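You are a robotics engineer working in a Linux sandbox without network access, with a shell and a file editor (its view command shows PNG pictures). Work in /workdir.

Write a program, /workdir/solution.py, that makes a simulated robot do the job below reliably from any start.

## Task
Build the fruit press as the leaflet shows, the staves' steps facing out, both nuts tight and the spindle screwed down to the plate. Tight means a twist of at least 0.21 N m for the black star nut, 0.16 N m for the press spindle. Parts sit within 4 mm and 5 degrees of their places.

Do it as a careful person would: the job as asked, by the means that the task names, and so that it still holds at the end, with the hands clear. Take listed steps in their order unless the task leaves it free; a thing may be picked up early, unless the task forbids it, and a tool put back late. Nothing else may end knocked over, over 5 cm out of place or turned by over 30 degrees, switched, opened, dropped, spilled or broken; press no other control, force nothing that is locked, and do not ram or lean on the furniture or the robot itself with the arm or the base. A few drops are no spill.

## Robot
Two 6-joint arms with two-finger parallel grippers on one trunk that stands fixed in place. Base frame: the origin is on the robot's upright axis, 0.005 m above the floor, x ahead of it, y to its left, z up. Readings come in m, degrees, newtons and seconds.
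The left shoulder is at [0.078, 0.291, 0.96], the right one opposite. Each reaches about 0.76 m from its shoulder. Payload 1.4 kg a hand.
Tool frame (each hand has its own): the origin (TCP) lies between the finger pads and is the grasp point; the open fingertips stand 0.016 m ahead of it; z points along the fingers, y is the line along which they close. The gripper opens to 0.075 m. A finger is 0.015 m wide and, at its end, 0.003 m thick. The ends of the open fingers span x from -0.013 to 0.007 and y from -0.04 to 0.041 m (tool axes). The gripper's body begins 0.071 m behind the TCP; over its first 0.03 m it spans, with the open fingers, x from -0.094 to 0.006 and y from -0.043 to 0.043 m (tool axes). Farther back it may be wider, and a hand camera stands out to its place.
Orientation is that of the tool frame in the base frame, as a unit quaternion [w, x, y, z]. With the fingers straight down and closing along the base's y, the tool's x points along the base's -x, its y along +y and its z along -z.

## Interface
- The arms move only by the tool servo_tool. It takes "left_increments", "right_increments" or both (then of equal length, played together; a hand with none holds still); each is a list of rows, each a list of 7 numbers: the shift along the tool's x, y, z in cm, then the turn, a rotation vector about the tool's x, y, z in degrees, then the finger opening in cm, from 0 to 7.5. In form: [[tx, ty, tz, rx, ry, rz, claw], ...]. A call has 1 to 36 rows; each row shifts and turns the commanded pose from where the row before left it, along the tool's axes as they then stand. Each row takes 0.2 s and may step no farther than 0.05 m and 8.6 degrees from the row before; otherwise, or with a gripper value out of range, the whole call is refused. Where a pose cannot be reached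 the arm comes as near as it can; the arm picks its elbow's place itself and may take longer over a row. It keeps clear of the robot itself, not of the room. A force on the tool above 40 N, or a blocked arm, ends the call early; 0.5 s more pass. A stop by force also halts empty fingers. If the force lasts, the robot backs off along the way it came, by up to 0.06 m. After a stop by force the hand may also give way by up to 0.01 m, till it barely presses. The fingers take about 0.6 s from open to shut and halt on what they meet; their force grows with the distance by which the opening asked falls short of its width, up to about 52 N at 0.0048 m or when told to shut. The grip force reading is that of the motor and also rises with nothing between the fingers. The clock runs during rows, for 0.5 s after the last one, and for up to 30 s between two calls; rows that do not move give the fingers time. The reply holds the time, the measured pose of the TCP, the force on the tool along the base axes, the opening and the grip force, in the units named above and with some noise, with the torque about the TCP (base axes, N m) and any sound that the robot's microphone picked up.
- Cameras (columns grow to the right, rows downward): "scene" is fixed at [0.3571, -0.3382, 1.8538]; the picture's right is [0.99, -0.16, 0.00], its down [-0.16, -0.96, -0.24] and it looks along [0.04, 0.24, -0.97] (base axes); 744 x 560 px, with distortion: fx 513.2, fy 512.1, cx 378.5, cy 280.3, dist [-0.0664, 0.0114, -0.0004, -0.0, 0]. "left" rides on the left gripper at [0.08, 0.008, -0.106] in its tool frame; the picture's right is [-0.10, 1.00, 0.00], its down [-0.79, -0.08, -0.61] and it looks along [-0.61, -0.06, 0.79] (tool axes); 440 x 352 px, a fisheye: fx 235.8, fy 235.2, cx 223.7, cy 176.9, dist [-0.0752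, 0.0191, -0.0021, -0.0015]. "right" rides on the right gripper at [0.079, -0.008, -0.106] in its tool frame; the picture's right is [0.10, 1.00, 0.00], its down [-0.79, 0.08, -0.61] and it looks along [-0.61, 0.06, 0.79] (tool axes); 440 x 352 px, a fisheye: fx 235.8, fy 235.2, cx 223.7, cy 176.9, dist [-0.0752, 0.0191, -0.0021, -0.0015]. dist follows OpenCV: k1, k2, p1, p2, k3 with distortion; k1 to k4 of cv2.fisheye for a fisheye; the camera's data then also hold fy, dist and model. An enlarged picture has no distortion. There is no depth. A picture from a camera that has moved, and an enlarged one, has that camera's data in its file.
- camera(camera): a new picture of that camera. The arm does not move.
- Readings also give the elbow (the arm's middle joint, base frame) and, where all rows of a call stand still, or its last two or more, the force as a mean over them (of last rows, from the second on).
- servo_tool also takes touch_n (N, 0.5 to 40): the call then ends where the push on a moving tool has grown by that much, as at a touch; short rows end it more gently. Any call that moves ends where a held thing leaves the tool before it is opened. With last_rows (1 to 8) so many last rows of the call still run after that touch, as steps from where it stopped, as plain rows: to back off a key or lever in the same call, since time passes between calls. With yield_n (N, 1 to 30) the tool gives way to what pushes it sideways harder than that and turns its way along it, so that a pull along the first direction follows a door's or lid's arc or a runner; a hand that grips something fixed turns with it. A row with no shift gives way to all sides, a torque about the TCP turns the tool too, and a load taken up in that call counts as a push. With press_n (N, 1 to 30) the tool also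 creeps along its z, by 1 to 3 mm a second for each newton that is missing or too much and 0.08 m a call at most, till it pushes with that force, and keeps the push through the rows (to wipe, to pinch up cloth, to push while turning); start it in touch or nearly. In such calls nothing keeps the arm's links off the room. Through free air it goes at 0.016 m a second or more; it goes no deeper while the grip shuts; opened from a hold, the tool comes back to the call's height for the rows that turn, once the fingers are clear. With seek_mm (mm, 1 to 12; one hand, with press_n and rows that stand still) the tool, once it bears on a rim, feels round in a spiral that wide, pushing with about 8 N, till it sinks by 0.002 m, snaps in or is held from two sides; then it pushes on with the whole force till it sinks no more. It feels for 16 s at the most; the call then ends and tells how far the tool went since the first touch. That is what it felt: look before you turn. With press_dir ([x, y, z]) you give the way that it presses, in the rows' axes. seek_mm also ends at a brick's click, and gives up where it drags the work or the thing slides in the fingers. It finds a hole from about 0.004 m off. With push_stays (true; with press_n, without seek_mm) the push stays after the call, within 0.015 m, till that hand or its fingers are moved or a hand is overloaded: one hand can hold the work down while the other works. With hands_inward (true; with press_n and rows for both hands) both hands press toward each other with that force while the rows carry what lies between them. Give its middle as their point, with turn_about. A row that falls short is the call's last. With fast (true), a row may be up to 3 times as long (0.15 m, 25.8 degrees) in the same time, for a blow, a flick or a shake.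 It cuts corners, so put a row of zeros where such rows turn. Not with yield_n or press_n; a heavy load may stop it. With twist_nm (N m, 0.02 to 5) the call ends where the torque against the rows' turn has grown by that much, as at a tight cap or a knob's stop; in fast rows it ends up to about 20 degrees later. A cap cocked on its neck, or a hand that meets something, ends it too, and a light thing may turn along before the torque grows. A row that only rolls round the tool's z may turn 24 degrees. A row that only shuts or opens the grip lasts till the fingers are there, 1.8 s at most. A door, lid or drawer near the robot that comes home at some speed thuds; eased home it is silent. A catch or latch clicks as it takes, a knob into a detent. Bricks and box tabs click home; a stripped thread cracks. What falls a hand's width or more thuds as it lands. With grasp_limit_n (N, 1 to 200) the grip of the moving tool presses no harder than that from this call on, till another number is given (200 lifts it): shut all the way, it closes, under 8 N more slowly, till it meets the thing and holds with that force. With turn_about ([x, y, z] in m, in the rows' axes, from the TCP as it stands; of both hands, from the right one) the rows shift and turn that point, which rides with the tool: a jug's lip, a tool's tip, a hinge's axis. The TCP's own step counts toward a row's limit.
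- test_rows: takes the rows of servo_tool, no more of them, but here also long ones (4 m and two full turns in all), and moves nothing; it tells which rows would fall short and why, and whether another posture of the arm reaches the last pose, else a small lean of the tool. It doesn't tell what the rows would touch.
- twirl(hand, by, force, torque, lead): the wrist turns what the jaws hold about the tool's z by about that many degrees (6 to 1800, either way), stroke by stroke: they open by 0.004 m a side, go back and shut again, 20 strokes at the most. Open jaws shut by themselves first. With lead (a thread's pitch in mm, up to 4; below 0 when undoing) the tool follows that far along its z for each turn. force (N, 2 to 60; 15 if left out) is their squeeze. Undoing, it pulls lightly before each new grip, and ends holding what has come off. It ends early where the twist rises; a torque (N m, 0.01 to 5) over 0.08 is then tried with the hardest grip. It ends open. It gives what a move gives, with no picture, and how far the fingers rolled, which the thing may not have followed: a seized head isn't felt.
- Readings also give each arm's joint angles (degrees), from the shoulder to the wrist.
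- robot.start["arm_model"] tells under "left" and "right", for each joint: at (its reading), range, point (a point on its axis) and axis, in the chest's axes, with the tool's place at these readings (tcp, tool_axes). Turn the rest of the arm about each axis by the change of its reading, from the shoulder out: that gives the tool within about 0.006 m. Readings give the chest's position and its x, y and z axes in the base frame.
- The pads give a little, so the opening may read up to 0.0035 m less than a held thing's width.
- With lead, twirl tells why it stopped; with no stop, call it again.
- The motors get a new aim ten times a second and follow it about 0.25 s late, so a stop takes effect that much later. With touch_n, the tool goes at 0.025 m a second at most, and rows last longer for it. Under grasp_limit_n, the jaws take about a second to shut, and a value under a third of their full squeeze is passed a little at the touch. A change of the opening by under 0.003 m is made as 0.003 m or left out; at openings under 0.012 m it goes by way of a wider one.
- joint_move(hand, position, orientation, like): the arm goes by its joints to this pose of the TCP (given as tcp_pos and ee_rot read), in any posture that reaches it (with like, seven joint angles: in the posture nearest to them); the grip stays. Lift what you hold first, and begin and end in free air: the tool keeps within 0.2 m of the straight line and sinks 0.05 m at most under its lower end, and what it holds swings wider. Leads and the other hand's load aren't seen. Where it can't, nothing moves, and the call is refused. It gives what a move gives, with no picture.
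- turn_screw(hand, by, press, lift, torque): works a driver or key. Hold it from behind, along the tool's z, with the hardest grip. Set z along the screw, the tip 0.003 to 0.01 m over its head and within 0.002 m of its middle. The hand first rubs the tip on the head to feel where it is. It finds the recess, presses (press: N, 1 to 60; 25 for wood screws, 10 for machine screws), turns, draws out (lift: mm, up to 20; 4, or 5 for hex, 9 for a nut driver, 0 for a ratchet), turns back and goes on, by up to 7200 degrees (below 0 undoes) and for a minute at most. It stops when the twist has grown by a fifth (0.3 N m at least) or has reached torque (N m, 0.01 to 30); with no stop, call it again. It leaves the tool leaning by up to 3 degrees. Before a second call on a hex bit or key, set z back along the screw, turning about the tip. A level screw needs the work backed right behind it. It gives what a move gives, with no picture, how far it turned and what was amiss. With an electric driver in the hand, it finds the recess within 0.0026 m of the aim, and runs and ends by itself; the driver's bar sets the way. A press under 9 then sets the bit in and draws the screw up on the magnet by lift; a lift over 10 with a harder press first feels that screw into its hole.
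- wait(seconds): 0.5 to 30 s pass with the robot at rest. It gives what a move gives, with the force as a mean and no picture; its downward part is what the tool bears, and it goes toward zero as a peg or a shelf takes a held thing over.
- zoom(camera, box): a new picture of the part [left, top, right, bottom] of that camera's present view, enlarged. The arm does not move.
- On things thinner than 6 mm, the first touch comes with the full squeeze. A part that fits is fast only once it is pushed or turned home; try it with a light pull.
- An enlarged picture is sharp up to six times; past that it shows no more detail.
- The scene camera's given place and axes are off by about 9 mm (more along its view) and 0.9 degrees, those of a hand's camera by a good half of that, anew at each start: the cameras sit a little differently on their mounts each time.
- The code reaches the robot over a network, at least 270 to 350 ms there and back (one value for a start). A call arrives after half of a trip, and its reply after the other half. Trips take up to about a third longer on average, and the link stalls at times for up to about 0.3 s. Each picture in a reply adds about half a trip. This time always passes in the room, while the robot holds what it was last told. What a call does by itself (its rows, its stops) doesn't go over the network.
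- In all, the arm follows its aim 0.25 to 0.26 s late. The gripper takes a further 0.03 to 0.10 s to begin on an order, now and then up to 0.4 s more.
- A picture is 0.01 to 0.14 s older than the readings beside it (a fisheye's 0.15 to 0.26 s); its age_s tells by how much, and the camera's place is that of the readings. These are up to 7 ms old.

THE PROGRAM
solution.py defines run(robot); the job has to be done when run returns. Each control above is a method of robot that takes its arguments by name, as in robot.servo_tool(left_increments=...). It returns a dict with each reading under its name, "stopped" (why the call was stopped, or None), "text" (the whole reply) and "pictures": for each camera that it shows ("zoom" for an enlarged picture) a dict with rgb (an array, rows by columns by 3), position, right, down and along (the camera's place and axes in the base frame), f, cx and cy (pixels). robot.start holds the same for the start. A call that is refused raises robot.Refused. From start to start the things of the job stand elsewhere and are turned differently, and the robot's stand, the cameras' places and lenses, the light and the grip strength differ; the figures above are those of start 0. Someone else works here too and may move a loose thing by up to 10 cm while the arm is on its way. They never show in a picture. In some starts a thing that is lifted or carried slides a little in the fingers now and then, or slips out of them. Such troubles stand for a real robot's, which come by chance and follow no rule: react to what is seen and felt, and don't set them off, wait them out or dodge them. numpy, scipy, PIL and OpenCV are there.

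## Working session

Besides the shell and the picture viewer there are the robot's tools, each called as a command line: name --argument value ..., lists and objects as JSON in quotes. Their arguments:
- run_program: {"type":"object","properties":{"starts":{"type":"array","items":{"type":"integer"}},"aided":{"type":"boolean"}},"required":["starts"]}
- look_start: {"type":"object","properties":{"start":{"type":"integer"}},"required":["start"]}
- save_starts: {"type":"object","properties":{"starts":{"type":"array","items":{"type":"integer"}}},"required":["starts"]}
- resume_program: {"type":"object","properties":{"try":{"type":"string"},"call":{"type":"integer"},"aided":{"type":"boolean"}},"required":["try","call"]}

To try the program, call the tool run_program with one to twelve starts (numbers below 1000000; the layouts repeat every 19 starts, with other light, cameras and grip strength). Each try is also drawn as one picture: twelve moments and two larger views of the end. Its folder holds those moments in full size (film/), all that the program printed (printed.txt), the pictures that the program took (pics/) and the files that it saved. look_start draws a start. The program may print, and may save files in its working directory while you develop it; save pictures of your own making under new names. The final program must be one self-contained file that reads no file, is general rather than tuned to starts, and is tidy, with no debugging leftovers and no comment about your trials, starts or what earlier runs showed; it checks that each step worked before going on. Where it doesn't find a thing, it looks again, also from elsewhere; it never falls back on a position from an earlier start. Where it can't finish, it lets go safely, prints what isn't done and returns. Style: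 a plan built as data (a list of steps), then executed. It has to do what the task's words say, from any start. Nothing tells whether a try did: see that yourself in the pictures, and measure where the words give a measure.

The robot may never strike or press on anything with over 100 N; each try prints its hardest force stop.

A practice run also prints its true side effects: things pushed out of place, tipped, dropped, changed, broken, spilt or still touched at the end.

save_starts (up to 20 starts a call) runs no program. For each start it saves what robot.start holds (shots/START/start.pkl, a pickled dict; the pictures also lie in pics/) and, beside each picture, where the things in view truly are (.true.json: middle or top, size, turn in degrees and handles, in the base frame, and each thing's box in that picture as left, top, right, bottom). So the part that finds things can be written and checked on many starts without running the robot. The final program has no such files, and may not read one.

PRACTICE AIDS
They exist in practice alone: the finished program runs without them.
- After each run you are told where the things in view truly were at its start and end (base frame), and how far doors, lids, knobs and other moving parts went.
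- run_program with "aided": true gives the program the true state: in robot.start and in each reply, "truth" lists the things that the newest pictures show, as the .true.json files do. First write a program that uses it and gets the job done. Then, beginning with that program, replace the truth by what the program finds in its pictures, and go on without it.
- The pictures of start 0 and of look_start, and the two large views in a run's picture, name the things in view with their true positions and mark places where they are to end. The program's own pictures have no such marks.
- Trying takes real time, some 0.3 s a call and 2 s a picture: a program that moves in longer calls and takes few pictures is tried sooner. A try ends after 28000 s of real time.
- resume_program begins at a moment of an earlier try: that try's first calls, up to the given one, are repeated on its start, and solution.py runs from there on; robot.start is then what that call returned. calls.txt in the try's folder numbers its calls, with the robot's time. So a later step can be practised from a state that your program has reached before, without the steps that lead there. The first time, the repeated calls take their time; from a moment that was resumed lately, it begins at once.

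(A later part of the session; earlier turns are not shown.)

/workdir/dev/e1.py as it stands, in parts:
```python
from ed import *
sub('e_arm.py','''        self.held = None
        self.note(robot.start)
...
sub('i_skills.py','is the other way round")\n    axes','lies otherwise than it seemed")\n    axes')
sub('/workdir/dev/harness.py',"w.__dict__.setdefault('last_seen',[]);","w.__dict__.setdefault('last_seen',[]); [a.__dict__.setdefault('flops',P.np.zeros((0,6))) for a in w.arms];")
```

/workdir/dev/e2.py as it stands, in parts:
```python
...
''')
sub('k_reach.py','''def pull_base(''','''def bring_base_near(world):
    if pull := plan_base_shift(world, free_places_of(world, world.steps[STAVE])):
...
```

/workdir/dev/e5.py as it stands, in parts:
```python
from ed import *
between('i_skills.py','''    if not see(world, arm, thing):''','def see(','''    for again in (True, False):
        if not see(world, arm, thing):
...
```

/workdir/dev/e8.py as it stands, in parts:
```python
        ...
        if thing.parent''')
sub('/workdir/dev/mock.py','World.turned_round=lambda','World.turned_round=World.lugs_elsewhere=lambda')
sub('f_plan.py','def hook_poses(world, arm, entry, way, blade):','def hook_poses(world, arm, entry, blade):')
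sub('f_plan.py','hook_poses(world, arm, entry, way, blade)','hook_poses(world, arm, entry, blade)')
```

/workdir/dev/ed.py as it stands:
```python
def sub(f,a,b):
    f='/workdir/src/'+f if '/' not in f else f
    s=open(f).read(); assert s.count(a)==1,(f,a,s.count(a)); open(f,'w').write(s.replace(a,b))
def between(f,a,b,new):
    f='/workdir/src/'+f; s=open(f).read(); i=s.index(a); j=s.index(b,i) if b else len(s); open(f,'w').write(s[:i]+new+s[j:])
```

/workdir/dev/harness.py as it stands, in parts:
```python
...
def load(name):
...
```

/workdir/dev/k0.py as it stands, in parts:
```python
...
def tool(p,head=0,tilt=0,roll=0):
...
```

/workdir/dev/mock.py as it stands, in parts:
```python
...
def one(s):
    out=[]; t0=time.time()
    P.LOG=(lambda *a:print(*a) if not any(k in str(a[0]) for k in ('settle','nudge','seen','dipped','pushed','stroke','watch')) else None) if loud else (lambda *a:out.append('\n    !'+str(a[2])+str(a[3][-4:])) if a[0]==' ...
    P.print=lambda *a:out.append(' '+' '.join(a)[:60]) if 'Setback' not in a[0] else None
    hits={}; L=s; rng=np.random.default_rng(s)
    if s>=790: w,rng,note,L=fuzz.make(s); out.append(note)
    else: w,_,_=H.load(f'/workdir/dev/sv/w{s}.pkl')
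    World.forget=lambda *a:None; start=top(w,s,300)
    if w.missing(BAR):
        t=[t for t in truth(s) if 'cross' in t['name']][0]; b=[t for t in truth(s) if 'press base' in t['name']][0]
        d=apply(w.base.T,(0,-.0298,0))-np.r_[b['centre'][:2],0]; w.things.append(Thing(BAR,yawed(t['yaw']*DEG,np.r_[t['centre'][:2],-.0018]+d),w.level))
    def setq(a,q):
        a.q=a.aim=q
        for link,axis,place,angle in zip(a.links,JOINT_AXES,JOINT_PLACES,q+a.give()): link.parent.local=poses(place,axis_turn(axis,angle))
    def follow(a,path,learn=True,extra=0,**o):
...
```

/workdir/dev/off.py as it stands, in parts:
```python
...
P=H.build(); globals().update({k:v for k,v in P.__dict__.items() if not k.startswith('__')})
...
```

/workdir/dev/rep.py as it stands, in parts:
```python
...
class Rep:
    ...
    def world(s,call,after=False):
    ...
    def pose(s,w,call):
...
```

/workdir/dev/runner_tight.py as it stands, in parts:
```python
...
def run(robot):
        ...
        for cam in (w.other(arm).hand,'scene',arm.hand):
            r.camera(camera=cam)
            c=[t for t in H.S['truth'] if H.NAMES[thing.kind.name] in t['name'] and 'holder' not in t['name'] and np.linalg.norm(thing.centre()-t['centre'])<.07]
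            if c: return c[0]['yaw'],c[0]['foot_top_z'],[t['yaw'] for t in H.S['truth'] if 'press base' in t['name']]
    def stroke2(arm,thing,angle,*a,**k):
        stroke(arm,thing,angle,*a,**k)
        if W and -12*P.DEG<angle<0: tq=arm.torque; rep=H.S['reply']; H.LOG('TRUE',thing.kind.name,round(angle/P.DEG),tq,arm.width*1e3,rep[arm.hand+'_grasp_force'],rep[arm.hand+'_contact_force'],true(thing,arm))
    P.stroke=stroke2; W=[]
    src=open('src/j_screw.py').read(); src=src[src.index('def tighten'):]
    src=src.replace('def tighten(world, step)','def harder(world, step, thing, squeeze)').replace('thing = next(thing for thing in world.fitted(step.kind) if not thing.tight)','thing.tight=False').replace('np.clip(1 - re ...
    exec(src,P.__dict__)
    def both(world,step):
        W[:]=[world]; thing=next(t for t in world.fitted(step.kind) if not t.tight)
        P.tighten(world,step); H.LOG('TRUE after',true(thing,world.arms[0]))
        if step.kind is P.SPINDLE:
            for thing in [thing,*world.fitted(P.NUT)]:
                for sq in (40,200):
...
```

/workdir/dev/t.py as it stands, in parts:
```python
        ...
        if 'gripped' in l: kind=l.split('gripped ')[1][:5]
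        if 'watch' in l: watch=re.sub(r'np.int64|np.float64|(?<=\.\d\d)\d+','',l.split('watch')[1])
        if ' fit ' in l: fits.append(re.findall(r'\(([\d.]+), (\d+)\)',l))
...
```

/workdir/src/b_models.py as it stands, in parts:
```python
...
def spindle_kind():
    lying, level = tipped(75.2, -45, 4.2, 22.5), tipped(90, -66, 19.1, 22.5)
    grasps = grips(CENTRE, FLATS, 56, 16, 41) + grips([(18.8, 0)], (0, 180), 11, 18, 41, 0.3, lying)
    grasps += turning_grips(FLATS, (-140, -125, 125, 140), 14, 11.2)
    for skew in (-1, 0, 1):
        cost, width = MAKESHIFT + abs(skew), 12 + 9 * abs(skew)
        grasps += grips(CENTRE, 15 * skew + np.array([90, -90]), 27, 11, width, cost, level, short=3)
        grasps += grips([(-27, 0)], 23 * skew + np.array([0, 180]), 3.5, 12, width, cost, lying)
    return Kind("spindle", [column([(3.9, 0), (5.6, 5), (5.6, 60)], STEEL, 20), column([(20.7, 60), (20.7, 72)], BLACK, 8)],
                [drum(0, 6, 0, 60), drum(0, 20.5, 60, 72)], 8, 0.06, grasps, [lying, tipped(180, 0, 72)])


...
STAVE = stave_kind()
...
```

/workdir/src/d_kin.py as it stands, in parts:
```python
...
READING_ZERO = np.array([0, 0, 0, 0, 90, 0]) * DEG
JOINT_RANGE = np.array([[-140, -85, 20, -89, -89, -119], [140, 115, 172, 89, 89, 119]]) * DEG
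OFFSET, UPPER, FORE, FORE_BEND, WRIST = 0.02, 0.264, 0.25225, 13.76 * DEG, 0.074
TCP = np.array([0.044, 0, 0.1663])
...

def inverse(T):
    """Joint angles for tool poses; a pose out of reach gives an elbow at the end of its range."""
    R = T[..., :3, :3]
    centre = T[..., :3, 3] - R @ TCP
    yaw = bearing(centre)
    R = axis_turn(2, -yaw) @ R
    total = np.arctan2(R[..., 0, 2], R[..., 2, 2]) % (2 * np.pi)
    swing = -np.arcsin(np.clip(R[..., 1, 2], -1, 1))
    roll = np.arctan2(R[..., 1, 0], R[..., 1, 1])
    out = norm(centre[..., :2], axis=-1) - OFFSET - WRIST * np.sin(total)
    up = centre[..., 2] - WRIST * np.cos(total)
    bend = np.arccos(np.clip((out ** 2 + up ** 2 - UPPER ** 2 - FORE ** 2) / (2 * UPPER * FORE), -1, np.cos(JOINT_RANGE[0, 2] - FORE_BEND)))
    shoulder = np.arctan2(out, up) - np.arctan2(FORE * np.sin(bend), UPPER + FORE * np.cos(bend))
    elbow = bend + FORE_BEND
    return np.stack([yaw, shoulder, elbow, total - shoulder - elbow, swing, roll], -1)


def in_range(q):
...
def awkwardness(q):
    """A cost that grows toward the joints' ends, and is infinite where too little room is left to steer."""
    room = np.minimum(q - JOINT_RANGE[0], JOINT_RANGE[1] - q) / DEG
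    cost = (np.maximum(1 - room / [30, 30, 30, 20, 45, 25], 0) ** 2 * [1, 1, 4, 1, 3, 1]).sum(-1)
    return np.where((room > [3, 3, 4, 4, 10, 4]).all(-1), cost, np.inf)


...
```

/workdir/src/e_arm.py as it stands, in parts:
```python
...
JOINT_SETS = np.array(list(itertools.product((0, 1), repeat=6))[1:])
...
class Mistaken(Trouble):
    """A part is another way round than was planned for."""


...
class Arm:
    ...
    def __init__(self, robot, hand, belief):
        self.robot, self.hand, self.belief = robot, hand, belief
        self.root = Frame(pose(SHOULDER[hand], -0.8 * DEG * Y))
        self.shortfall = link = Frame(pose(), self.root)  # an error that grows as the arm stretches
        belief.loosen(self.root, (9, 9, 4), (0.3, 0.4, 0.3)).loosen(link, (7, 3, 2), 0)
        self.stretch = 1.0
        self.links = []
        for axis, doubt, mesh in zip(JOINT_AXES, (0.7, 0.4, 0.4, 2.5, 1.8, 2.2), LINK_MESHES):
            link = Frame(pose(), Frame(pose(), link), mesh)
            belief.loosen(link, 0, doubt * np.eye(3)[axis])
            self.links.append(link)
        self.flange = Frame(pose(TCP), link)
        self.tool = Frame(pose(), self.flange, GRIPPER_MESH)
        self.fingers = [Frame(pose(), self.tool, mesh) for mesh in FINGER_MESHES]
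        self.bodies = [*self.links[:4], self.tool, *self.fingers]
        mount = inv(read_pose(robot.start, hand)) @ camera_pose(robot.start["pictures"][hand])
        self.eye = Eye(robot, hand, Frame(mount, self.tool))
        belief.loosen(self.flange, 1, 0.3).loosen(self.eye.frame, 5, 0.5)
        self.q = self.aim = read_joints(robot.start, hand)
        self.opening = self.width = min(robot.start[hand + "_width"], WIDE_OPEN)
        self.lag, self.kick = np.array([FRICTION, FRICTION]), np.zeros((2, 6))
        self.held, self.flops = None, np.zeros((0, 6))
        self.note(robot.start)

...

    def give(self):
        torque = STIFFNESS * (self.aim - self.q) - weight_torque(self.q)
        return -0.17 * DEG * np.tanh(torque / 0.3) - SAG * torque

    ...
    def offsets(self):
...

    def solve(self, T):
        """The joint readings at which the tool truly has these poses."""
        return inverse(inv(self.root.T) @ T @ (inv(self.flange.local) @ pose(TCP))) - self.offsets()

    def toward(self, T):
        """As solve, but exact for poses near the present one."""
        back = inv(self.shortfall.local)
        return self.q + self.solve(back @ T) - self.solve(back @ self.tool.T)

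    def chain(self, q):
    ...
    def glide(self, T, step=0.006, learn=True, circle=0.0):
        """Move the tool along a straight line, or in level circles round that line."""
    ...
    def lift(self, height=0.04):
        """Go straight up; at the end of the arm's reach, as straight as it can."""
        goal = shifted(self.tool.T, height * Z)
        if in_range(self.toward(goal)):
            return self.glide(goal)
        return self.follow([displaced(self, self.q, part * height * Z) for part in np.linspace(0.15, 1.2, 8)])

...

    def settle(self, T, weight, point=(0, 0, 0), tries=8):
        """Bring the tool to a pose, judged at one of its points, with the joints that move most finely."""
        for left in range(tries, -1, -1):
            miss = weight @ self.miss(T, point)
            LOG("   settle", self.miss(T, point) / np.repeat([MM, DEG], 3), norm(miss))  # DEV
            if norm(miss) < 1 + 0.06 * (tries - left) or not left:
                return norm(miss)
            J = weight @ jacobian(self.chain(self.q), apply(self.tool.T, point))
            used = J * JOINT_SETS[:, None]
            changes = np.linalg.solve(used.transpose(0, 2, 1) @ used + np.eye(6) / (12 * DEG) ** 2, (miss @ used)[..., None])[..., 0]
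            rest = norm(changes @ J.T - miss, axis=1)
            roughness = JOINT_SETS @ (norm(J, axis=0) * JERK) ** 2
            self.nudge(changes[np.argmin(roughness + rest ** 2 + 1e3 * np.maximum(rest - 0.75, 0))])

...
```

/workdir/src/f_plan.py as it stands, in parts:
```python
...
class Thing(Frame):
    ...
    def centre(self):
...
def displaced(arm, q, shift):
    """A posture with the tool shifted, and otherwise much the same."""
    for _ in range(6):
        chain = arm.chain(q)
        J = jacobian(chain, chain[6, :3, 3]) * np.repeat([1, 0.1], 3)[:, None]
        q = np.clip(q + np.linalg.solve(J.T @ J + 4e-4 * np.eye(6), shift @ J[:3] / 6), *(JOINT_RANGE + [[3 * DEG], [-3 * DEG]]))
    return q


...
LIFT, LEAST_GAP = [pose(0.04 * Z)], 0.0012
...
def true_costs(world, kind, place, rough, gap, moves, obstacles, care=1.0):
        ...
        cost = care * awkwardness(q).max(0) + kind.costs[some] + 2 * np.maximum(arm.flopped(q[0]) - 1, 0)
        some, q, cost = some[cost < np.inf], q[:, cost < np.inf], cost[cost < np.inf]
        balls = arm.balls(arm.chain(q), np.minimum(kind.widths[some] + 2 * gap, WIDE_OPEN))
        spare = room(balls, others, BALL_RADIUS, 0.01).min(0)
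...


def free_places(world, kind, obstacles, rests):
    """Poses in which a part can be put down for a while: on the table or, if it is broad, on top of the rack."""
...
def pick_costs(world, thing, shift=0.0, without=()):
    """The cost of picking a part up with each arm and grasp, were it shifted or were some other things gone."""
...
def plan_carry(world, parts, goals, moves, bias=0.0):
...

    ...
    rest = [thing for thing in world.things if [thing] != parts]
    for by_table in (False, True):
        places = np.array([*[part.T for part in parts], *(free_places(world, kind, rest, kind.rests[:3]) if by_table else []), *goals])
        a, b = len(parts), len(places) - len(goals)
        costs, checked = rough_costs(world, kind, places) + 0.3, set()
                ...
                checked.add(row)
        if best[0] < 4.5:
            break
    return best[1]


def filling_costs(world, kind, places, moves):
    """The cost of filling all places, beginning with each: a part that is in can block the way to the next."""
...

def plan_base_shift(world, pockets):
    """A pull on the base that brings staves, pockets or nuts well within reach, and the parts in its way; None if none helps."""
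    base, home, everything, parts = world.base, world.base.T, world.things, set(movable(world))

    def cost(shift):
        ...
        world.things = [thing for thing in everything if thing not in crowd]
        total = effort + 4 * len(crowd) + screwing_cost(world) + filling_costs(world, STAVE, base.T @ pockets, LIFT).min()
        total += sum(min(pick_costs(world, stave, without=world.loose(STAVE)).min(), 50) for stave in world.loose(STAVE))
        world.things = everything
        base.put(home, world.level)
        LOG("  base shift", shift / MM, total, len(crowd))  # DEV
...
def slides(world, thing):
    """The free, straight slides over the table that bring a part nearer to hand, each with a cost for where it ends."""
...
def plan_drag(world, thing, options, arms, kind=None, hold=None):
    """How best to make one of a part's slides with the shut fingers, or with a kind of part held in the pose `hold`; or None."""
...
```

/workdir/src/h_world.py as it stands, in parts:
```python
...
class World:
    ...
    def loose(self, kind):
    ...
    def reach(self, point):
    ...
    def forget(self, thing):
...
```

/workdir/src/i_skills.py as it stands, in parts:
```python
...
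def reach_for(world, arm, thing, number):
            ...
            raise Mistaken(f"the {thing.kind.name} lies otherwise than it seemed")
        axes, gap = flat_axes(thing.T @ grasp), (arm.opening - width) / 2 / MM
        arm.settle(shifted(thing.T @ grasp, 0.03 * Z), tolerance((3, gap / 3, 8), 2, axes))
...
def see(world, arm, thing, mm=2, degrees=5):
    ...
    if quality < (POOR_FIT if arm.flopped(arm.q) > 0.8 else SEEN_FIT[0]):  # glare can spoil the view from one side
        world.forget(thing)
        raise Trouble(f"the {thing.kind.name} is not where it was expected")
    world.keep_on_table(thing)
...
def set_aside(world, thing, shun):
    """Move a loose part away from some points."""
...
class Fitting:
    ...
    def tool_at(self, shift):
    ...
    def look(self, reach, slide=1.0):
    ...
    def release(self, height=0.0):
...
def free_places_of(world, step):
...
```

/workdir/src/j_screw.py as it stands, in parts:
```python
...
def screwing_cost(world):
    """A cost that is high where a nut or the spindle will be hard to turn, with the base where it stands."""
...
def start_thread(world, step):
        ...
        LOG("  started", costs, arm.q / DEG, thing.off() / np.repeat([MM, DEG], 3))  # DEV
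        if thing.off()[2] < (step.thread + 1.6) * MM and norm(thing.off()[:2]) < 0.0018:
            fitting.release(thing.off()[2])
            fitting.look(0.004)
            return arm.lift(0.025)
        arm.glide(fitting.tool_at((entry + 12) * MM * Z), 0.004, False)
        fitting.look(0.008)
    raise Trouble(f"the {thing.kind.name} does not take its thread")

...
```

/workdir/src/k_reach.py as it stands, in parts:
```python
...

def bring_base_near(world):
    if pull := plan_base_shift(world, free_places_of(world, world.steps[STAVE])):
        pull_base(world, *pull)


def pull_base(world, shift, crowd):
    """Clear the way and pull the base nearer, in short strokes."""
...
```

```bash
cd /workdir && cat > /tmp/ed1.py <<'E'
import sys; sys.path.append('/workdir/dev')
from ed import *
sub('d_kin.py','[[-140, -85, 20, -89','[[-140, -85, 22.5, -89')
sub('d_kin.py','room / [30, 30, 30, 20, 45, 25], 0) ** 2 * [1, 1, 4, 1, 3, 1]','room / [30, 30, 27.5, 20, 45, 25], 0) ** 2 * [1, 1, 3.4, 1, 3, 1]')
sub('d_kin.py','(room > [3, 3, 4, 4, 10, 4])','(room > [3, 3, 1.5, 4, 10, 4])')
sub('e_arm.py','''            used = J * JOINT_SETS[:, None]
            changes = np.linalg.solve(used.transpose(0, 2, 1) @ used + np.eye(6) / (12 * DEG) ** 2, (miss @ used)[..., None])[..., 0]
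''','''            changes = self.corrections(J, miss)
''')
sub('e_arm.py','''    def settle(self,''','''    def corrections(self, J, miss):
        """For each set of joints, the turns that best undo a miss; the others make up for one at the end of its range."""
        low, high = np.minimum(JOINT_RANGE[0] + DEG - self.q, 0), np.maximum(JOINT_RANGE[1] - DEG - self.q, 0)
        free, fixed = JOINT_SETS, np.zeros(JOINT_SETS.shape)
        for _ in range(2):
            used = J.T * free[..., None]
            normal = used @ used.transpose(0, 2, 1) + np.eye(6) / (12 * DEG) ** 2
            wish = fixed + np.linalg.solve(normal, used @ (miss - fixed @ J.T)[..., None])[..., 0]
            changes = np.clip(wish, low, high)
            free, fixed = free * (changes == wish), changes * (changes != wish)
        return changes

    def settle(self,''')
sub('e_arm.py','''        self.held, self.flops = None, np.zeros((0, 6))
''','''        self.held, self.flops, self.overreached = None, np.zeros((0, 6)), np.zeros((0, 6))
''')
sub('e_arm.py','''    def give(self):''','''    def too_far(self, q):
        """Whether postures are as stretched as one, in about their direction, that turned out not to reach."""
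        off = q[..., None, :] - self.overreached
        return ((np.abs(off[..., 0]) < 8 * DEG) & (off[..., 2] < 3 * DEG)).any(-1)

    def give(self):''')
sub('e_arm.py','"""A part is another way round than was planned for."""','"""A part lies otherwise than was planned for."""')
sub('f_plan.py','''        some, q, cost = some[cost < np.inf], q[:, cost < np.inf], cost[cost < np.inf]
''','''        within = (cost < np.inf) & ~arm.too_far(q[0])
        some, q, cost = some[within], q[:, within], cost[within]
''')
sub('i_skills.py','''        axes, gap = flat_axes''','''        if arm.toward(thing.T @ grasp @ pose(-0.004 * Z))[2] < JOINT_RANGE[0, 2] + DEG:
            arm.overreached = np.vstack([arm.overreached, arm.solve(thing.T @ grasp)])
            raise Mistaken(f"the {thing.kind.name} is just out of reach")
        axes, gap = flat_axes''')
sub('f_plan.py','''    for by_table in (False, True):
        places = np.array([*[part.T for part in parts], *(free_places(world, kind, rest, kind.rests[:3]) if by_table else []), *goals])
''','''    for count in sorted({0, min(3, len(kind.rests)), len(kind.rests)}):  # of the resting poses that it may be put down in
        places = np.array([*[part.T for part in parts], *(free_places(world, kind, rest, kind.rests[:count]) if count else []), *goals])
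''')
sub('f_plan.py','''        if best[0] < 4.5:
''','''        if best[0] < (np.inf if count else 4.5) or flat[:a].min() == np.inf:
''')
sub('f_plan.py','''def plan_base_shift(world, pockets):
    """A pull on the base that brings staves, pockets or nuts well within reach, and the parts in its way; None if none helps."""
''','''def screening(world, thing):
    """How squarely, from 0 to 1, the base stands between a part and the nearer shoulder."""
    shoulder = min((arm.root.T[:3, 3] for arm in world.arms), key=lambda place: norm(place - thing.centre()))
    return max(1 - cdist(np.linspace(thing.centre(), shoulder, 80)[:, :2], [world.base.T[:2, 3]]).min() / 0.16, 0)


def plan_base_shift(world, pockets, hidden):
    """A pull on the base and the parts in its way, or None if none helps.

    It is to bring staves, pockets and nuts well within reach, and to open the way to the parts `hidden`.
    """
''')
sub('f_plan.py','''        total = effort + 4 * len(crowd) + screwing_cost(world) + filling_costs(world, STAVE, base.T @ pockets, LIFT).min()
''','''        total = effort + 4 * len(crowd) + screwing_cost(world) + 150 * sum(screening(world, thing) for thing in hidden)
        total += filling_costs(world, STAVE, base.T @ pockets, LIFT).min() if len(pockets) else 0
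''')
sub('k_reach.py','''def bring_base_near(world):
    if pull := plan_base_shift(world, free_places_of(world, world.steps[STAVE])):
        pull_base(world, *pull)
''','''def bring_base_near(world, hidden=()):
    """Pull the base to a handier place if there is need; gives whether it did."""
    if pull := plan_base_shift(world, free_places_of(world, world.steps[STAVE]), hidden):
        pull_base(world, *pull)
    return bool(pull)
''')
sub('k_reach.py','''    world.forget(thing)
    raise Hopeless''','''    if near and len(thing.vacated) < 3:
        return set_aside(world, thing, [thing.centre()])
    if not near and screening(world, thing) and bring_base_near(world, [thing]):
        return None
    world.forget(thing)
    raise Hopeless''')
sub('b_models.py','27, 11, width, cost, level, short=3)','27, 11, width + 3, cost, level, short=3)')
sub('j_screw.py','''    for _ in range(6):
''','''    seated = (step.thread + 1.6) * MM
    for attempt in range(6):
''')
sub('j_screw.py','''        if thing.off()[2] < (step.thread + 1.6) * MM and norm(thing.off()[:2]) < 0.0018:
            fitting.release(thing.off()[2])
            fitting.look(0.004)
            return arm.lift(0.025)
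        arm.glide(fitting.tool_at((entry + 12) * MM * Z), 0.004, False)
        fitting.look(0.008)
''','''        if thing.off()[2] > seated or norm(thing.off()[:2]) > 0.0018 + 0.0003 * attempt:
            arm.glide(fitting.tool_at((entry + 12) * MM * Z), 0.004, False)
            fitting.look(0.008)
        if thing.off()[2] < seated and norm(thing.off()[:2]) < 0.004:  # also if the thread kept it from coming up again
            fitting.release(thing.off()[2])
            fitting.look(0.004)
            return arm.lift(0.025)
''')
E
python /tmp/ed1.py && grep -n "JOINT_RANGE\|plan_base_shift" src/* dev/mock.py dev/harness.py | cut -c1-170; sed -n '/^def load/,/^def /p' dev/harness.py; cat dev/mock.py | head -80
```

```text
src/d_kin.py:9:JOINT_RANGE = np.array([[-140, -85, 22.5, -89, -89, -119], [140, 115, 172, 89, 89, 119]]) * DEG
src/d_kin.py:46:    bend = np.arccos(np.clip((out ** 2 + up ** 2 - UPPER ** 2 - FORE ** 2) / (2 * UPPER * FORE), -1, np.cos(JOINT_RANGE[0, 2] - FORE_BEND)))
src/d_kin.py:53:    return ((q > JOINT_RANGE[0] + DEG) & (q < JOINT_RANGE[1] - DEG)).all()
src/d_kin.py:58:    room = np.minimum(q - JOINT_RANGE[0], JOINT_RANGE[1] - q) / DEG
src/e_arm.py:156:        for aim in np.clip(aims, *JOINT_RANGE):
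src/e_arm.py:247:        low, high = np.minimum(JOINT_RANGE[0] + DEG - self.q, 0), np.maximum(JOINT_RANGE[1] - DEG - self.q, 0)
src/f_plan.py:60:        q = np.clip(q + np.linalg.solve(J.T @ J + 4e-4 * np.eye(6), shift @ J[:3] / 6), *(JOINT_RANGE + [[3 * DEG], [-3 * DEG]]))
src/f_plan.py:302:def plan_base_shift(world, pockets, hidden):
src/i_skills.py:39:        if arm.toward(thing.T @ grasp @ pose(-0.004 * Z))[2] < JOINT_RANGE[0, 2] + DEG:
src/k_reach.py:11:    if pull := plan_base_shift(world, free_places_of(world, world.steps[STAVE]), hidden):
dev/mock.py:24:        over=np.abs(np.clip(path,*JOINT_RANGE)-path).max()/DEG
dev/mock.py:26:        path=np.clip(path,*JOINT_RANGE)
dev/mock.py:41:    Arm.follow=follow; Arm.grip=grip; Arm.regain=Arm.relax=lambda a:None; Arm.nudge=lambda a,c:setq(a,np.clip(a.q+c,*JOINT_RANGE))
def load(name):
    d=shared()
    class R(pickle.Unpickler):
        def persistent_load(s,k): return d[k]
    out=R(open(name,'rb')).load(); w=out[0]
    w.steps={s.kind:s for s in P.PLAN if s.places is not None}; w.__dict__.setdefault('last_seen',[]); [a.__dict__.setdefault('flops',P.np.zeros((0,6))) for a in w.arms]; w.__dict__.setdefault('surveyed',True); [t.__dict__.setdefault('vacated',[]) for t in w.things]
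    for a in w.arms:
        if not hasattr(a,'shortfall'): a.shortfall=P.Frame(P.pose(),a.root); a.links[0].parent.parent=a.shortfall; a.stretch=1.; w.belief.loosen(a.shortfall,(7,3,2),0)
    return out
def checkpoint(world,tag,extra=None):
"""dry run with an ideal arm and no cameras"""
from off import *
from multiprocessing import Pool
import traceback,os
from top import top
import fuzz
loud='-v' in sys.argv
def one(s):
    out=[]; t0=time.time()
    P.LOG=(lambda *a:print(*a) if not any(k in str(a[0]) for k in ('settle','nudge','seen','dipped','pushed','stroke','watch')) else None) if loud else (lambda *a:out.append('\n    !'+str(a[2])+str(a[3][-4:])) if a[0]=='TROUBLE' else None)
    P.print=lambda *a:out.append(' '+' '.join(a)[:60]) if 'Setback' not in a[0] else None
    hits={}; L=s; rng=np.random.default_rng(s)
    if s>=790: w,rng,note,L=fuzz.make(s); out.append(note)
    else: w,_,_=H.load(f'/workdir/dev/sv/w{s}.pkl')
    World.forget=lambda *a:None; start=top(w,s,300)
    if w.missing(BAR):
        t=[t for t in truth(s) if 'cross' in t['name']][0]; b=[t for t in truth(s) if 'press base' in t['name']][0]
        d=apply(w.base.T,(0,-.0298,0))-np.r_[b['centre'][:2],0]; w.things.append(Thing(BAR,yawed(t['yaw']*DEG,np.r_[t['centre'][:2],-.0018]+d),w.level))
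    def setq(a,q):
        a.q=a.aim=q
        for link,axis,place,angle in zip(a.links,JOINT_AXES,JOINT_PLACES,q+a.give()): link.parent.local=poses(place,axis_turn(axis,angle))
    def follow(a,path,learn=True,extra=0,**o):
        path=np.array(path); who=sys._getframe(2).f_code.co_name+'/'+sys._getframe(3).f_code.co_name
        over=np.abs(np.clip(path,*JOINT_RANGE)-path).max()/DEG
        if over>0: hits['range '+who]=round(over)
        path=np.clip(path,*JOINT_RANGE)
        for t in w.obstacles(a)+[Shadow(w.other(a),.02)]:
            c=clearance(a,path[::2],[t]).min()
            if c<-.003 and not(getattr(t,'kind',0) is BENCH and c>-.008): k=who+' '+getattr(getattr(t,'kind',0),'name','arm'); hits[k]=min(hits.get(k,0),round(c*1e3))
        setq(a,path[-1]); a.torque=np.zeros(3)
        if who.startswith('tighten') and sys._getframe(2).f_locals.get('height',1)<0: a.torque=np.ones(3)+0
    def grip(a,opening,squeeze=200):
        a.opening=float(np.clip(opening,0,WIDE_OPEN))
        if a.held: return
        a.width=a.opening
        if opening==0:
            for t in w.things:
                if len(t.kind.grasps):
                    o=inv(a.tool.T)@t.T@t.kind.grasps; m=norm(o[:,:3,3],axis=1)+.015*norm(o[:,:3,:3]-np.eye(3),axis=(1,2))
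                    if m.min()<.005: a.width=t.kind.widths[(m+(t.kind.costs>=PASSING)+.01*(t.kind is STAVE and t.T[2,2]>.9 and t.kind.costs[m.argmin()]>=PASSING)*(t.kind.widths>.03)).argmin()]; out.append('' if t.parent is w.base else f' {t.kind.name[:3]}{a.hand[0].upper()}'+('(%.1f)'%t.kind.costs[m.argmin()])*bool(t.kind.costs[m.argmin()]>.6))
    Arm.follow=follow; Arm.grip=grip; Arm.regain=Arm.relax=lambda a:None; Arm.nudge=lambda a,c:setq(a,np.clip(a.q+c,*JOINT_RANGE))
    World.look=lambda *a,**k:.8; World.turned_round=World.lugs_elsewhere=lambda *a:False; World.review=lambda w:None
    for name in ('drag','pull_base'):
        f=P.__dict__.setdefault('_'+name,P.__dict__[name]); P.__dict__[name]=lambda *a,f=f,name=name:(out.append(' <'+name+'>'),f(*a))[1]
    ims=[]; d0=P.drag
    def drag2(w,t,plan):
        up=t.kind is STAVE and t.T[2,2]>.9 and not(plan.arm.held and plan.arm.held.kind in HOOPS); d0(w,t,plan)
        if up and rng.random()<.7 and fuzz.shove(w,t,rng,.02,.06,STAVE.rests[1:3],.001): out.append('~fell')
    P.drag=drag2
    if '-p' in sys.argv:
        g=P.see; P.see=lambda w,e,t,*a:(sys._getframe(1).f_code.co_name!='reach_for' and t.kind is not STAVE or sys._getframe(1).f_code.co_name=='drag') and ims.append(top(w,f'{s} {t.kind.name}',300)) and 0
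    if '-t' in sys.argv:
        def halt(w,t=None,*a): P.World=World; H.dump((w,t,0),f'/workdir/dev/sv/t{s}.pkl'); raise ValueError
        P.__dict__[os.environ.get('HALT','free_hands')]=halt
    P.World=lambda *a:w; P.World.park=World.park
    import signal
    def late(*a): raise ValueError
    signal.signal(signal.SIGALRM,late); signal.alarm(int(os.environ.get('LIMIT',450)))
    try: P.run(R0(L))
    except ValueError as e: out.append(traceback.format_exc()[-700:] if e.args else ' HALT')
    except Exception: out.append(traceback.format_exc()[-700:])
    if 'is built' not in out[-1]: H.sheet([start,top(w,s,300)],2,f'/workdir/v/f{s}.png'); P.World=World; H.dump((w,0,0),f'/workdir/dev/sv/f{s}.pkl')
    if ims: H.sheet(ims[-10:],5,f'/workdir/v/m{s}.png')
    return f'{s:2d}'+''.join(x for k,x in enumerate(out) if x[:1]!='\n' or x not in out[:k]).replace(' staR ',' r ').replace(' staL ',' l ').replace(' staR ',' r ').replace(' staL ',' l ').replace('The press is built.','OK')+f' {time.time()-t0:.0f}s '+str({k:v for k,v in hits.items() if not k.startswith(('drag/','tighten/run nut','pull_base/','slide_in/run base','lower/insert base','work_down/lower base','work_down/start_thread cr','start_thread/run cr','put_down/take rack'))or 'range' in k})
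args=[int(a) for a in sys.argv[1:] if a[0]!='-'] or range(19)
for o in Pool(2,maxtasksperchild=1).imap_unordered(one,args,1): print(o,flush=True)
```

```bash
cd /workdir && cp versions/src_v5/d_kin.py src/d_kin.py && cat > /tmp/ed2.py <<'E'
import sys; sys.path.append('/workdir/dev')
from ed import *
sub('d_kin.py','OFFSET, UPPER,','LEAST_BEND = 23.5 * DEG  # a straighter elbow no longer does as it is told\nOFFSET, UPPER,')
sub('d_kin.py','''def inverse(T):
    """Joint angles for tool poses; a pose out of reach gives an elbow at the end of its range."""''','''def inverse(T, least_bend):
    """Joint angles for tool poses; a pose out of reach gives an elbow with the least bend."""''')
sub('d_kin.py','np.cos(JOINT_RANGE[0, 2] - FORE_BEND)','np.cos(least_bend - FORE_BEND)')
sub('e_arm.py','def solve(self, T):','def solve(self, T, least_bend=JOINT_RANGE[0, 2]):')
sub('e_arm.py','@ pose(TCP))) - self.offsets()','@ pose(TCP)), least_bend) - self.offsets()')
sub('e_arm.py','''        return self.q + self.solve(back @ T) - self.solve(back @ self.tool.T)
''','''        return self.q + self.solve(back @ T, LEAST_BEND) - self.solve(back @ self.tool.T)

    def reaches(self, T):
        """Whether the arm is long enough for a pose near the present one."""
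        return self.solve(inv(self.shortfall.local) @ T)[2] > LEAST_BEND - DEG
''')
sub('e_arm.py','if in_range(self.toward(goal)):','if self.reaches(goal) and in_range(self.toward(goal)):')
sub('e_arm.py','''        low, high = np.minimum(JOINT_RANGE[0] + DEG - self.q, 0), np.maximum(JOINT_RANGE[1] - DEG - self.q, 0)
''','''        low, high = JOINT_RANGE - self.q
        low[2] = LEAST_BEND - self.q[2]
''')
sub('i_skills.py','if arm.toward(thing.T @ grasp @ pose(-0.004 * Z))[2] < JOINT_RANGE[0, 2] + DEG:','if not arm.reaches(thing.T @ grasp @ pose(-0.004 * Z)):')
sub('/workdir/dev/harness.py',"[a.__dict__.setdefault('flops',P.np.zeros((0,6))) for a in w.arms]","[a.__dict__.setdefault(k,P.np.zeros((0,6))) for a in w.arms for k in ('flops','overreached')]")
sub('/workdir/dev/mock.py',"    if s>=790: w,rng","""    if os.environ.get(f'W{s}'):
        from rep import Rep
        run,c=os.environ[f'W{s}'].split(':'); w=Rep(run).world(int(c))
    elif s>=790: w,rng""")
E
python /tmp/ed2.py && grep -n "inverse(" src/* && cd dev && (W3=048_start1048:817 W6=048_start1051:721 LIMIT=400 timeout 420 python mock.py 3 6)
```

```text
src/d_kin.py:36:def inverse(T, least_bend):
src/e_arm.py:127:        return inverse(inv(self.root.T) @ T @ (inv(self.flange.local) @ pose(TCP)), least_bend) - self.offsets()
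 3 staL(1.5) l r blaL blaR steR plaR croR(2.4) nutR nutR spiR OK 21s {}
 6 <pull_base> croR plaR basR basR basR blaR <drag> r l staR
    !the stave has slid in the fingers['insert_stave:336', 'insert:329', 'lower:276', 'line_up:237'] r blaR plaR plaR <drag> <drag> spiR
    !no hand can bring the steel hoop to its place['insert:328', 'fetch:192', 'take:176', 'free_part:132'] Not done: the steel hoop on the staves' steps; the plate in  202s {'put_down/rake_near rack': -5, 'lift/pick_up spindle holder': -14}
```

View /workdir/v/f6.png

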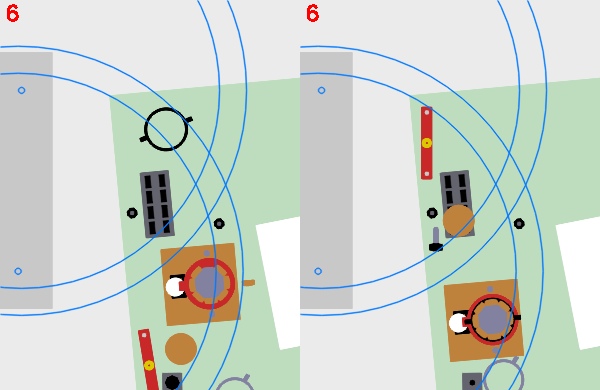

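```bash
cd /workdir && cat > /tmp/e2.py <<'E'
import sys; sys.path.append('/workdir/dev')
from rep import *
w=H.load('/workdir/dev/sv/f6.pkl')[0]
P.LOG=lambda *a:None
h=w.loose(STEEL_HOOP)[0]; print(h.centre(),w.reach(h.centre()),screening(w,h), w.base.T[:3,3])
print('pick',pick_costs(w,h).min(), pick_costs(w,h,without=[t for t in w.things if t.kind is HOLDER]).min())
o=slides(w,h); print([(round(c,1),s*1000) for c,s in o[:5]])
print('fingers',(p:=plan_drag(w,h,o,w.arms)) and p.cost)
for t in w.things:
    if t.parent is w.level: print(t.kind.name,t.centre())
E
python /tmp/e2.py | sed 's/np.float64//g'
```

```text
[ 0.68 -0.66  0.74] 0.7165953270780471 0.03362570894058203 [ 0.64 -0.46  0.73]
pick inf inf
[]
fingers None
base [ 0.61 -0.47  0.83]
leaflet [ 0.97 -0.34  0.86]
table [ 0.78 -0.33  0.71]
rack [ 0.52 -0.08  0.74]
crossbar [0.42 0.12 0.74]
plate [ 0.53 -0.13  0.8 ]
spindle holder [ 0.57 -0.67  0.75]
steel hoop [ 0.68 -0.66  0.74]
spindle [ 0.45 -0.19  0.74]
nut [ 0.73 -0.14  0.74]
nut [ 0.44 -0.11  0.74]
```

```bash
cd /workdir && cat > /tmp/ed3.py <<'E'
import sys; sys.path.append('/workdir/dev')
from ed import *
sub('f_plan.py','''for stave in world.loose(STAVE))
''','''for stave in world.loose(STAVE))
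        total += sum(min(pick_costs(world, thing).min(), 50) for thing in hidden)
''')
sub('k_reach.py','if not near and screening(world, thing) and bring_base_near','if not near and bring_base_near')
E
python /tmp/ed3.py && cd dev && (W6=048_start1051:721 LIMIT=300 timeout 320 python mock.py 6 3 14 8 10 0)
```

```text
 3 cupR r r r r r r l r l r blaL blaR steR plaR croR(2.4) nutR nutR spiR OK 41s {}
14 cupR r l l r l l r l l l blaL blaL steR steR plaR croR(2.4) nutR nutL spiR OK 46s {'lift/pick_up rack': -11, 'lift/pick_up spindle holder': -15}
 6 <pull_base> croR plaR basR basR basR blaR <drag> r l staR
    !the stave has slid in the fingers['insert_stave:336', 'insert:329', 'lower:276', 'line_up:237'] r blaR plaR plaR <drag> <drag> spiR
    !no hand can bring the steel hoop to its place['insert:328', 'fetch:192', 'take:176', 'free_part:132'] Not done: the steel hoop on the staves' steps; the plate in  269s {'put_down/rake_near rack': -5, 'lift/pick_up spindle holder': -14}
10 cupL r r r r r r l r l r blaL blaR steR plaR croR(2.4) nutR nutL spiR OK 39s {}
```

```bash
cd /workdir && python dev/build.py | tail -1 && cp solution.py versions/v6.py && rm -rf versions/src_v6 && cp -r src versions/src_v6 && python -c "import solution" && grep -n "LOG\|DEV\|CHECKPOINT\|COMPARE\|open(" solution.py | head; diff versions/v5.py solution.py | grep '^>' | cut -c1-160; pkill -f mock.py
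```

```text
/workdir/solution.py 2831 lines; longest 150
>         grasps += grips(CENTRE, 15 * skew + np.array([90, -90]), 27, 11, width + 3, cost, level, short=3)
> LEAST_BEND = 23.5 * DEG  # a straighter elbow no longer does as it is told
> def inverse(T, least_bend):
>     """Joint angles for tool poses; a pose out of reach gives an elbow with the least bend."""
>     bend = np.arccos(np.clip((out ** 2 + up ** 2 - UPPER ** 2 - FORE ** 2) / (2 * UPPER * FORE), -1, np.cos(least_bend - FORE_BEND)))
>     """A part lies otherwise than was planned for."""
>         self.held, self.flops, self.overreached = None, np.zeros((0, 6)), np.zeros((0, 6))
>     def too_far(self, q):
>         """Whether postures are as stretched as one, in about their direction, that turned out not to reach."""
>         off = q[..., None, :] - self.overreached
>         return ((np.abs(off[..., 0]) < 8 * DEG) & (off[..., 2] < 3 * DEG)).any(-1)
> 
>     def solve(self, T, least_bend=JOINT_RANGE[0, 2]):
>         return inverse(inv(self.root.T) @ T @ (inv(self.flange.local) @ pose(TCP)), least_bend) - self.offsets()
>         return self.q + self.solve(back @ T, LEAST_BEND) - self.solve(back @ self.tool.T)
> 
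>     def reaches(self, T):
>         """Whether the arm is long enough for a pose near the present one."""
>         return self.solve(inv(self.shortfall.local) @ T)[2] > LEAST_BEND - DEG
>         if self.reaches(goal) and in_range(self.toward(goal)):
>     def corrections(self, J, miss):
>         """For each set of joints, the turns that best undo a miss; the others make up for one at the end of its range."""
>         low, high = JOINT_RANGE - self.q
>         low[2] = LEAST_BEND - self.q[2]
>         free, fixed = JOINT_SETS, np.zeros(JOINT_SETS.shape)
>         for _ in range(2):
>             used = J.T * free[..., None]
>             normal = used @ used.transpose(0, 2, 1) + np.eye(6) / (12 * DEG) ** 2
>             wish = fixed + np.linalg.solve(normal, used @ (miss - fixed @ J.T)[..., None])[..., 0]
>             changes = np.clip(wish, low, high)
>             free, fixed = free * (changes == wish), changes * (changes != wish)
>         return changes
> 
>             changes = self.corrections(J, miss)
>         within = (cost < np.inf) & ~arm.too_far(q[0])
>         some, q, cost = some[within], q[:, within], cost[within]
>     for count in sorted({0, min(3, len(kind.rests)), len(kind.rests)}):  # of the resting poses that it may be put down in
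>         places = np.array([*[part.T for part in parts], *(free_places(world, kind, rest, kind.rests[:count]) if count else []), *goals])
>         if best[0] < (np.inf if count else 4.5) or flat[:a].min() == np.inf:
> def screening(world, thing):
>     """How squarely, from 0 to 1, the base stands between a part and the nearer shoulder."""
>     shoulder = min((arm.root.T[:3, 3] for arm in world.arms), key=lambda place: norm(place - thing.centre()))
>     return max(1 - cdist(np.linspace(thing.centre(), shoulder, 80)[:, :2], [world.base.T[:2, 3]]).min() / 0.16, 0)
> 
> 
> def plan_base_shift(world, pockets, hidden):
>     """A pull on the base and the parts in its way, or None if none helps.
> 
>     It is to bring staves, pockets and nuts well within reach, and to open the way to the parts `hidden`.
>     """
>         total = effort + 4 * len(crowd) + screwing_cost(world) + 150 * sum(screening(world, thing) for thing in hidden)
>         total += filling_costs(world, STAVE, base.T @ pockets, LIFT).min() if len(pockets) else 0
>         total += sum(min(pick_costs(world, thing).min(), 50) for thing in hidden)
>         if not arm.reaches(thing.T @ grasp @ pose(-0.004 * Z)):
>             arm.overreached = np.vstack([arm.overreached, arm.solve(thing.T @ grasp)])
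>             raise Mistaken(f"the {thing.kind.name} is just out of reach")
>     seated = (step.thread + 1.6) * MM
>     for attempt in range(6):
>         if thing.off()[2] > seated or norm(thing.off()[:2]) > 0.0018 + 0.0003 * attempt:
>             arm.glide(fitting.tool_at((entry + 12) * MM * Z), 0.004, False)
>             fitting.look(0.008)
>         if thing.off()[2] < seated and norm(thing.off()[:2]) < 0.004:  # also if the thread kept it from coming up again
> def bring_base_near(world, hidden=()):
>     """Pull the base to a handier place if there is need; gives whether it did."""
>     if pull := plan_base_shift(world, free_places_of(world, world.steps[STAVE]), hidden):
>     return bool(pull)
>     if near and len(thing.vacated) < 3:
>         return set_aside(world, thing, [thing.centre()])
>     if not near and bring_base_near(world, [thing]):
>         return None
```

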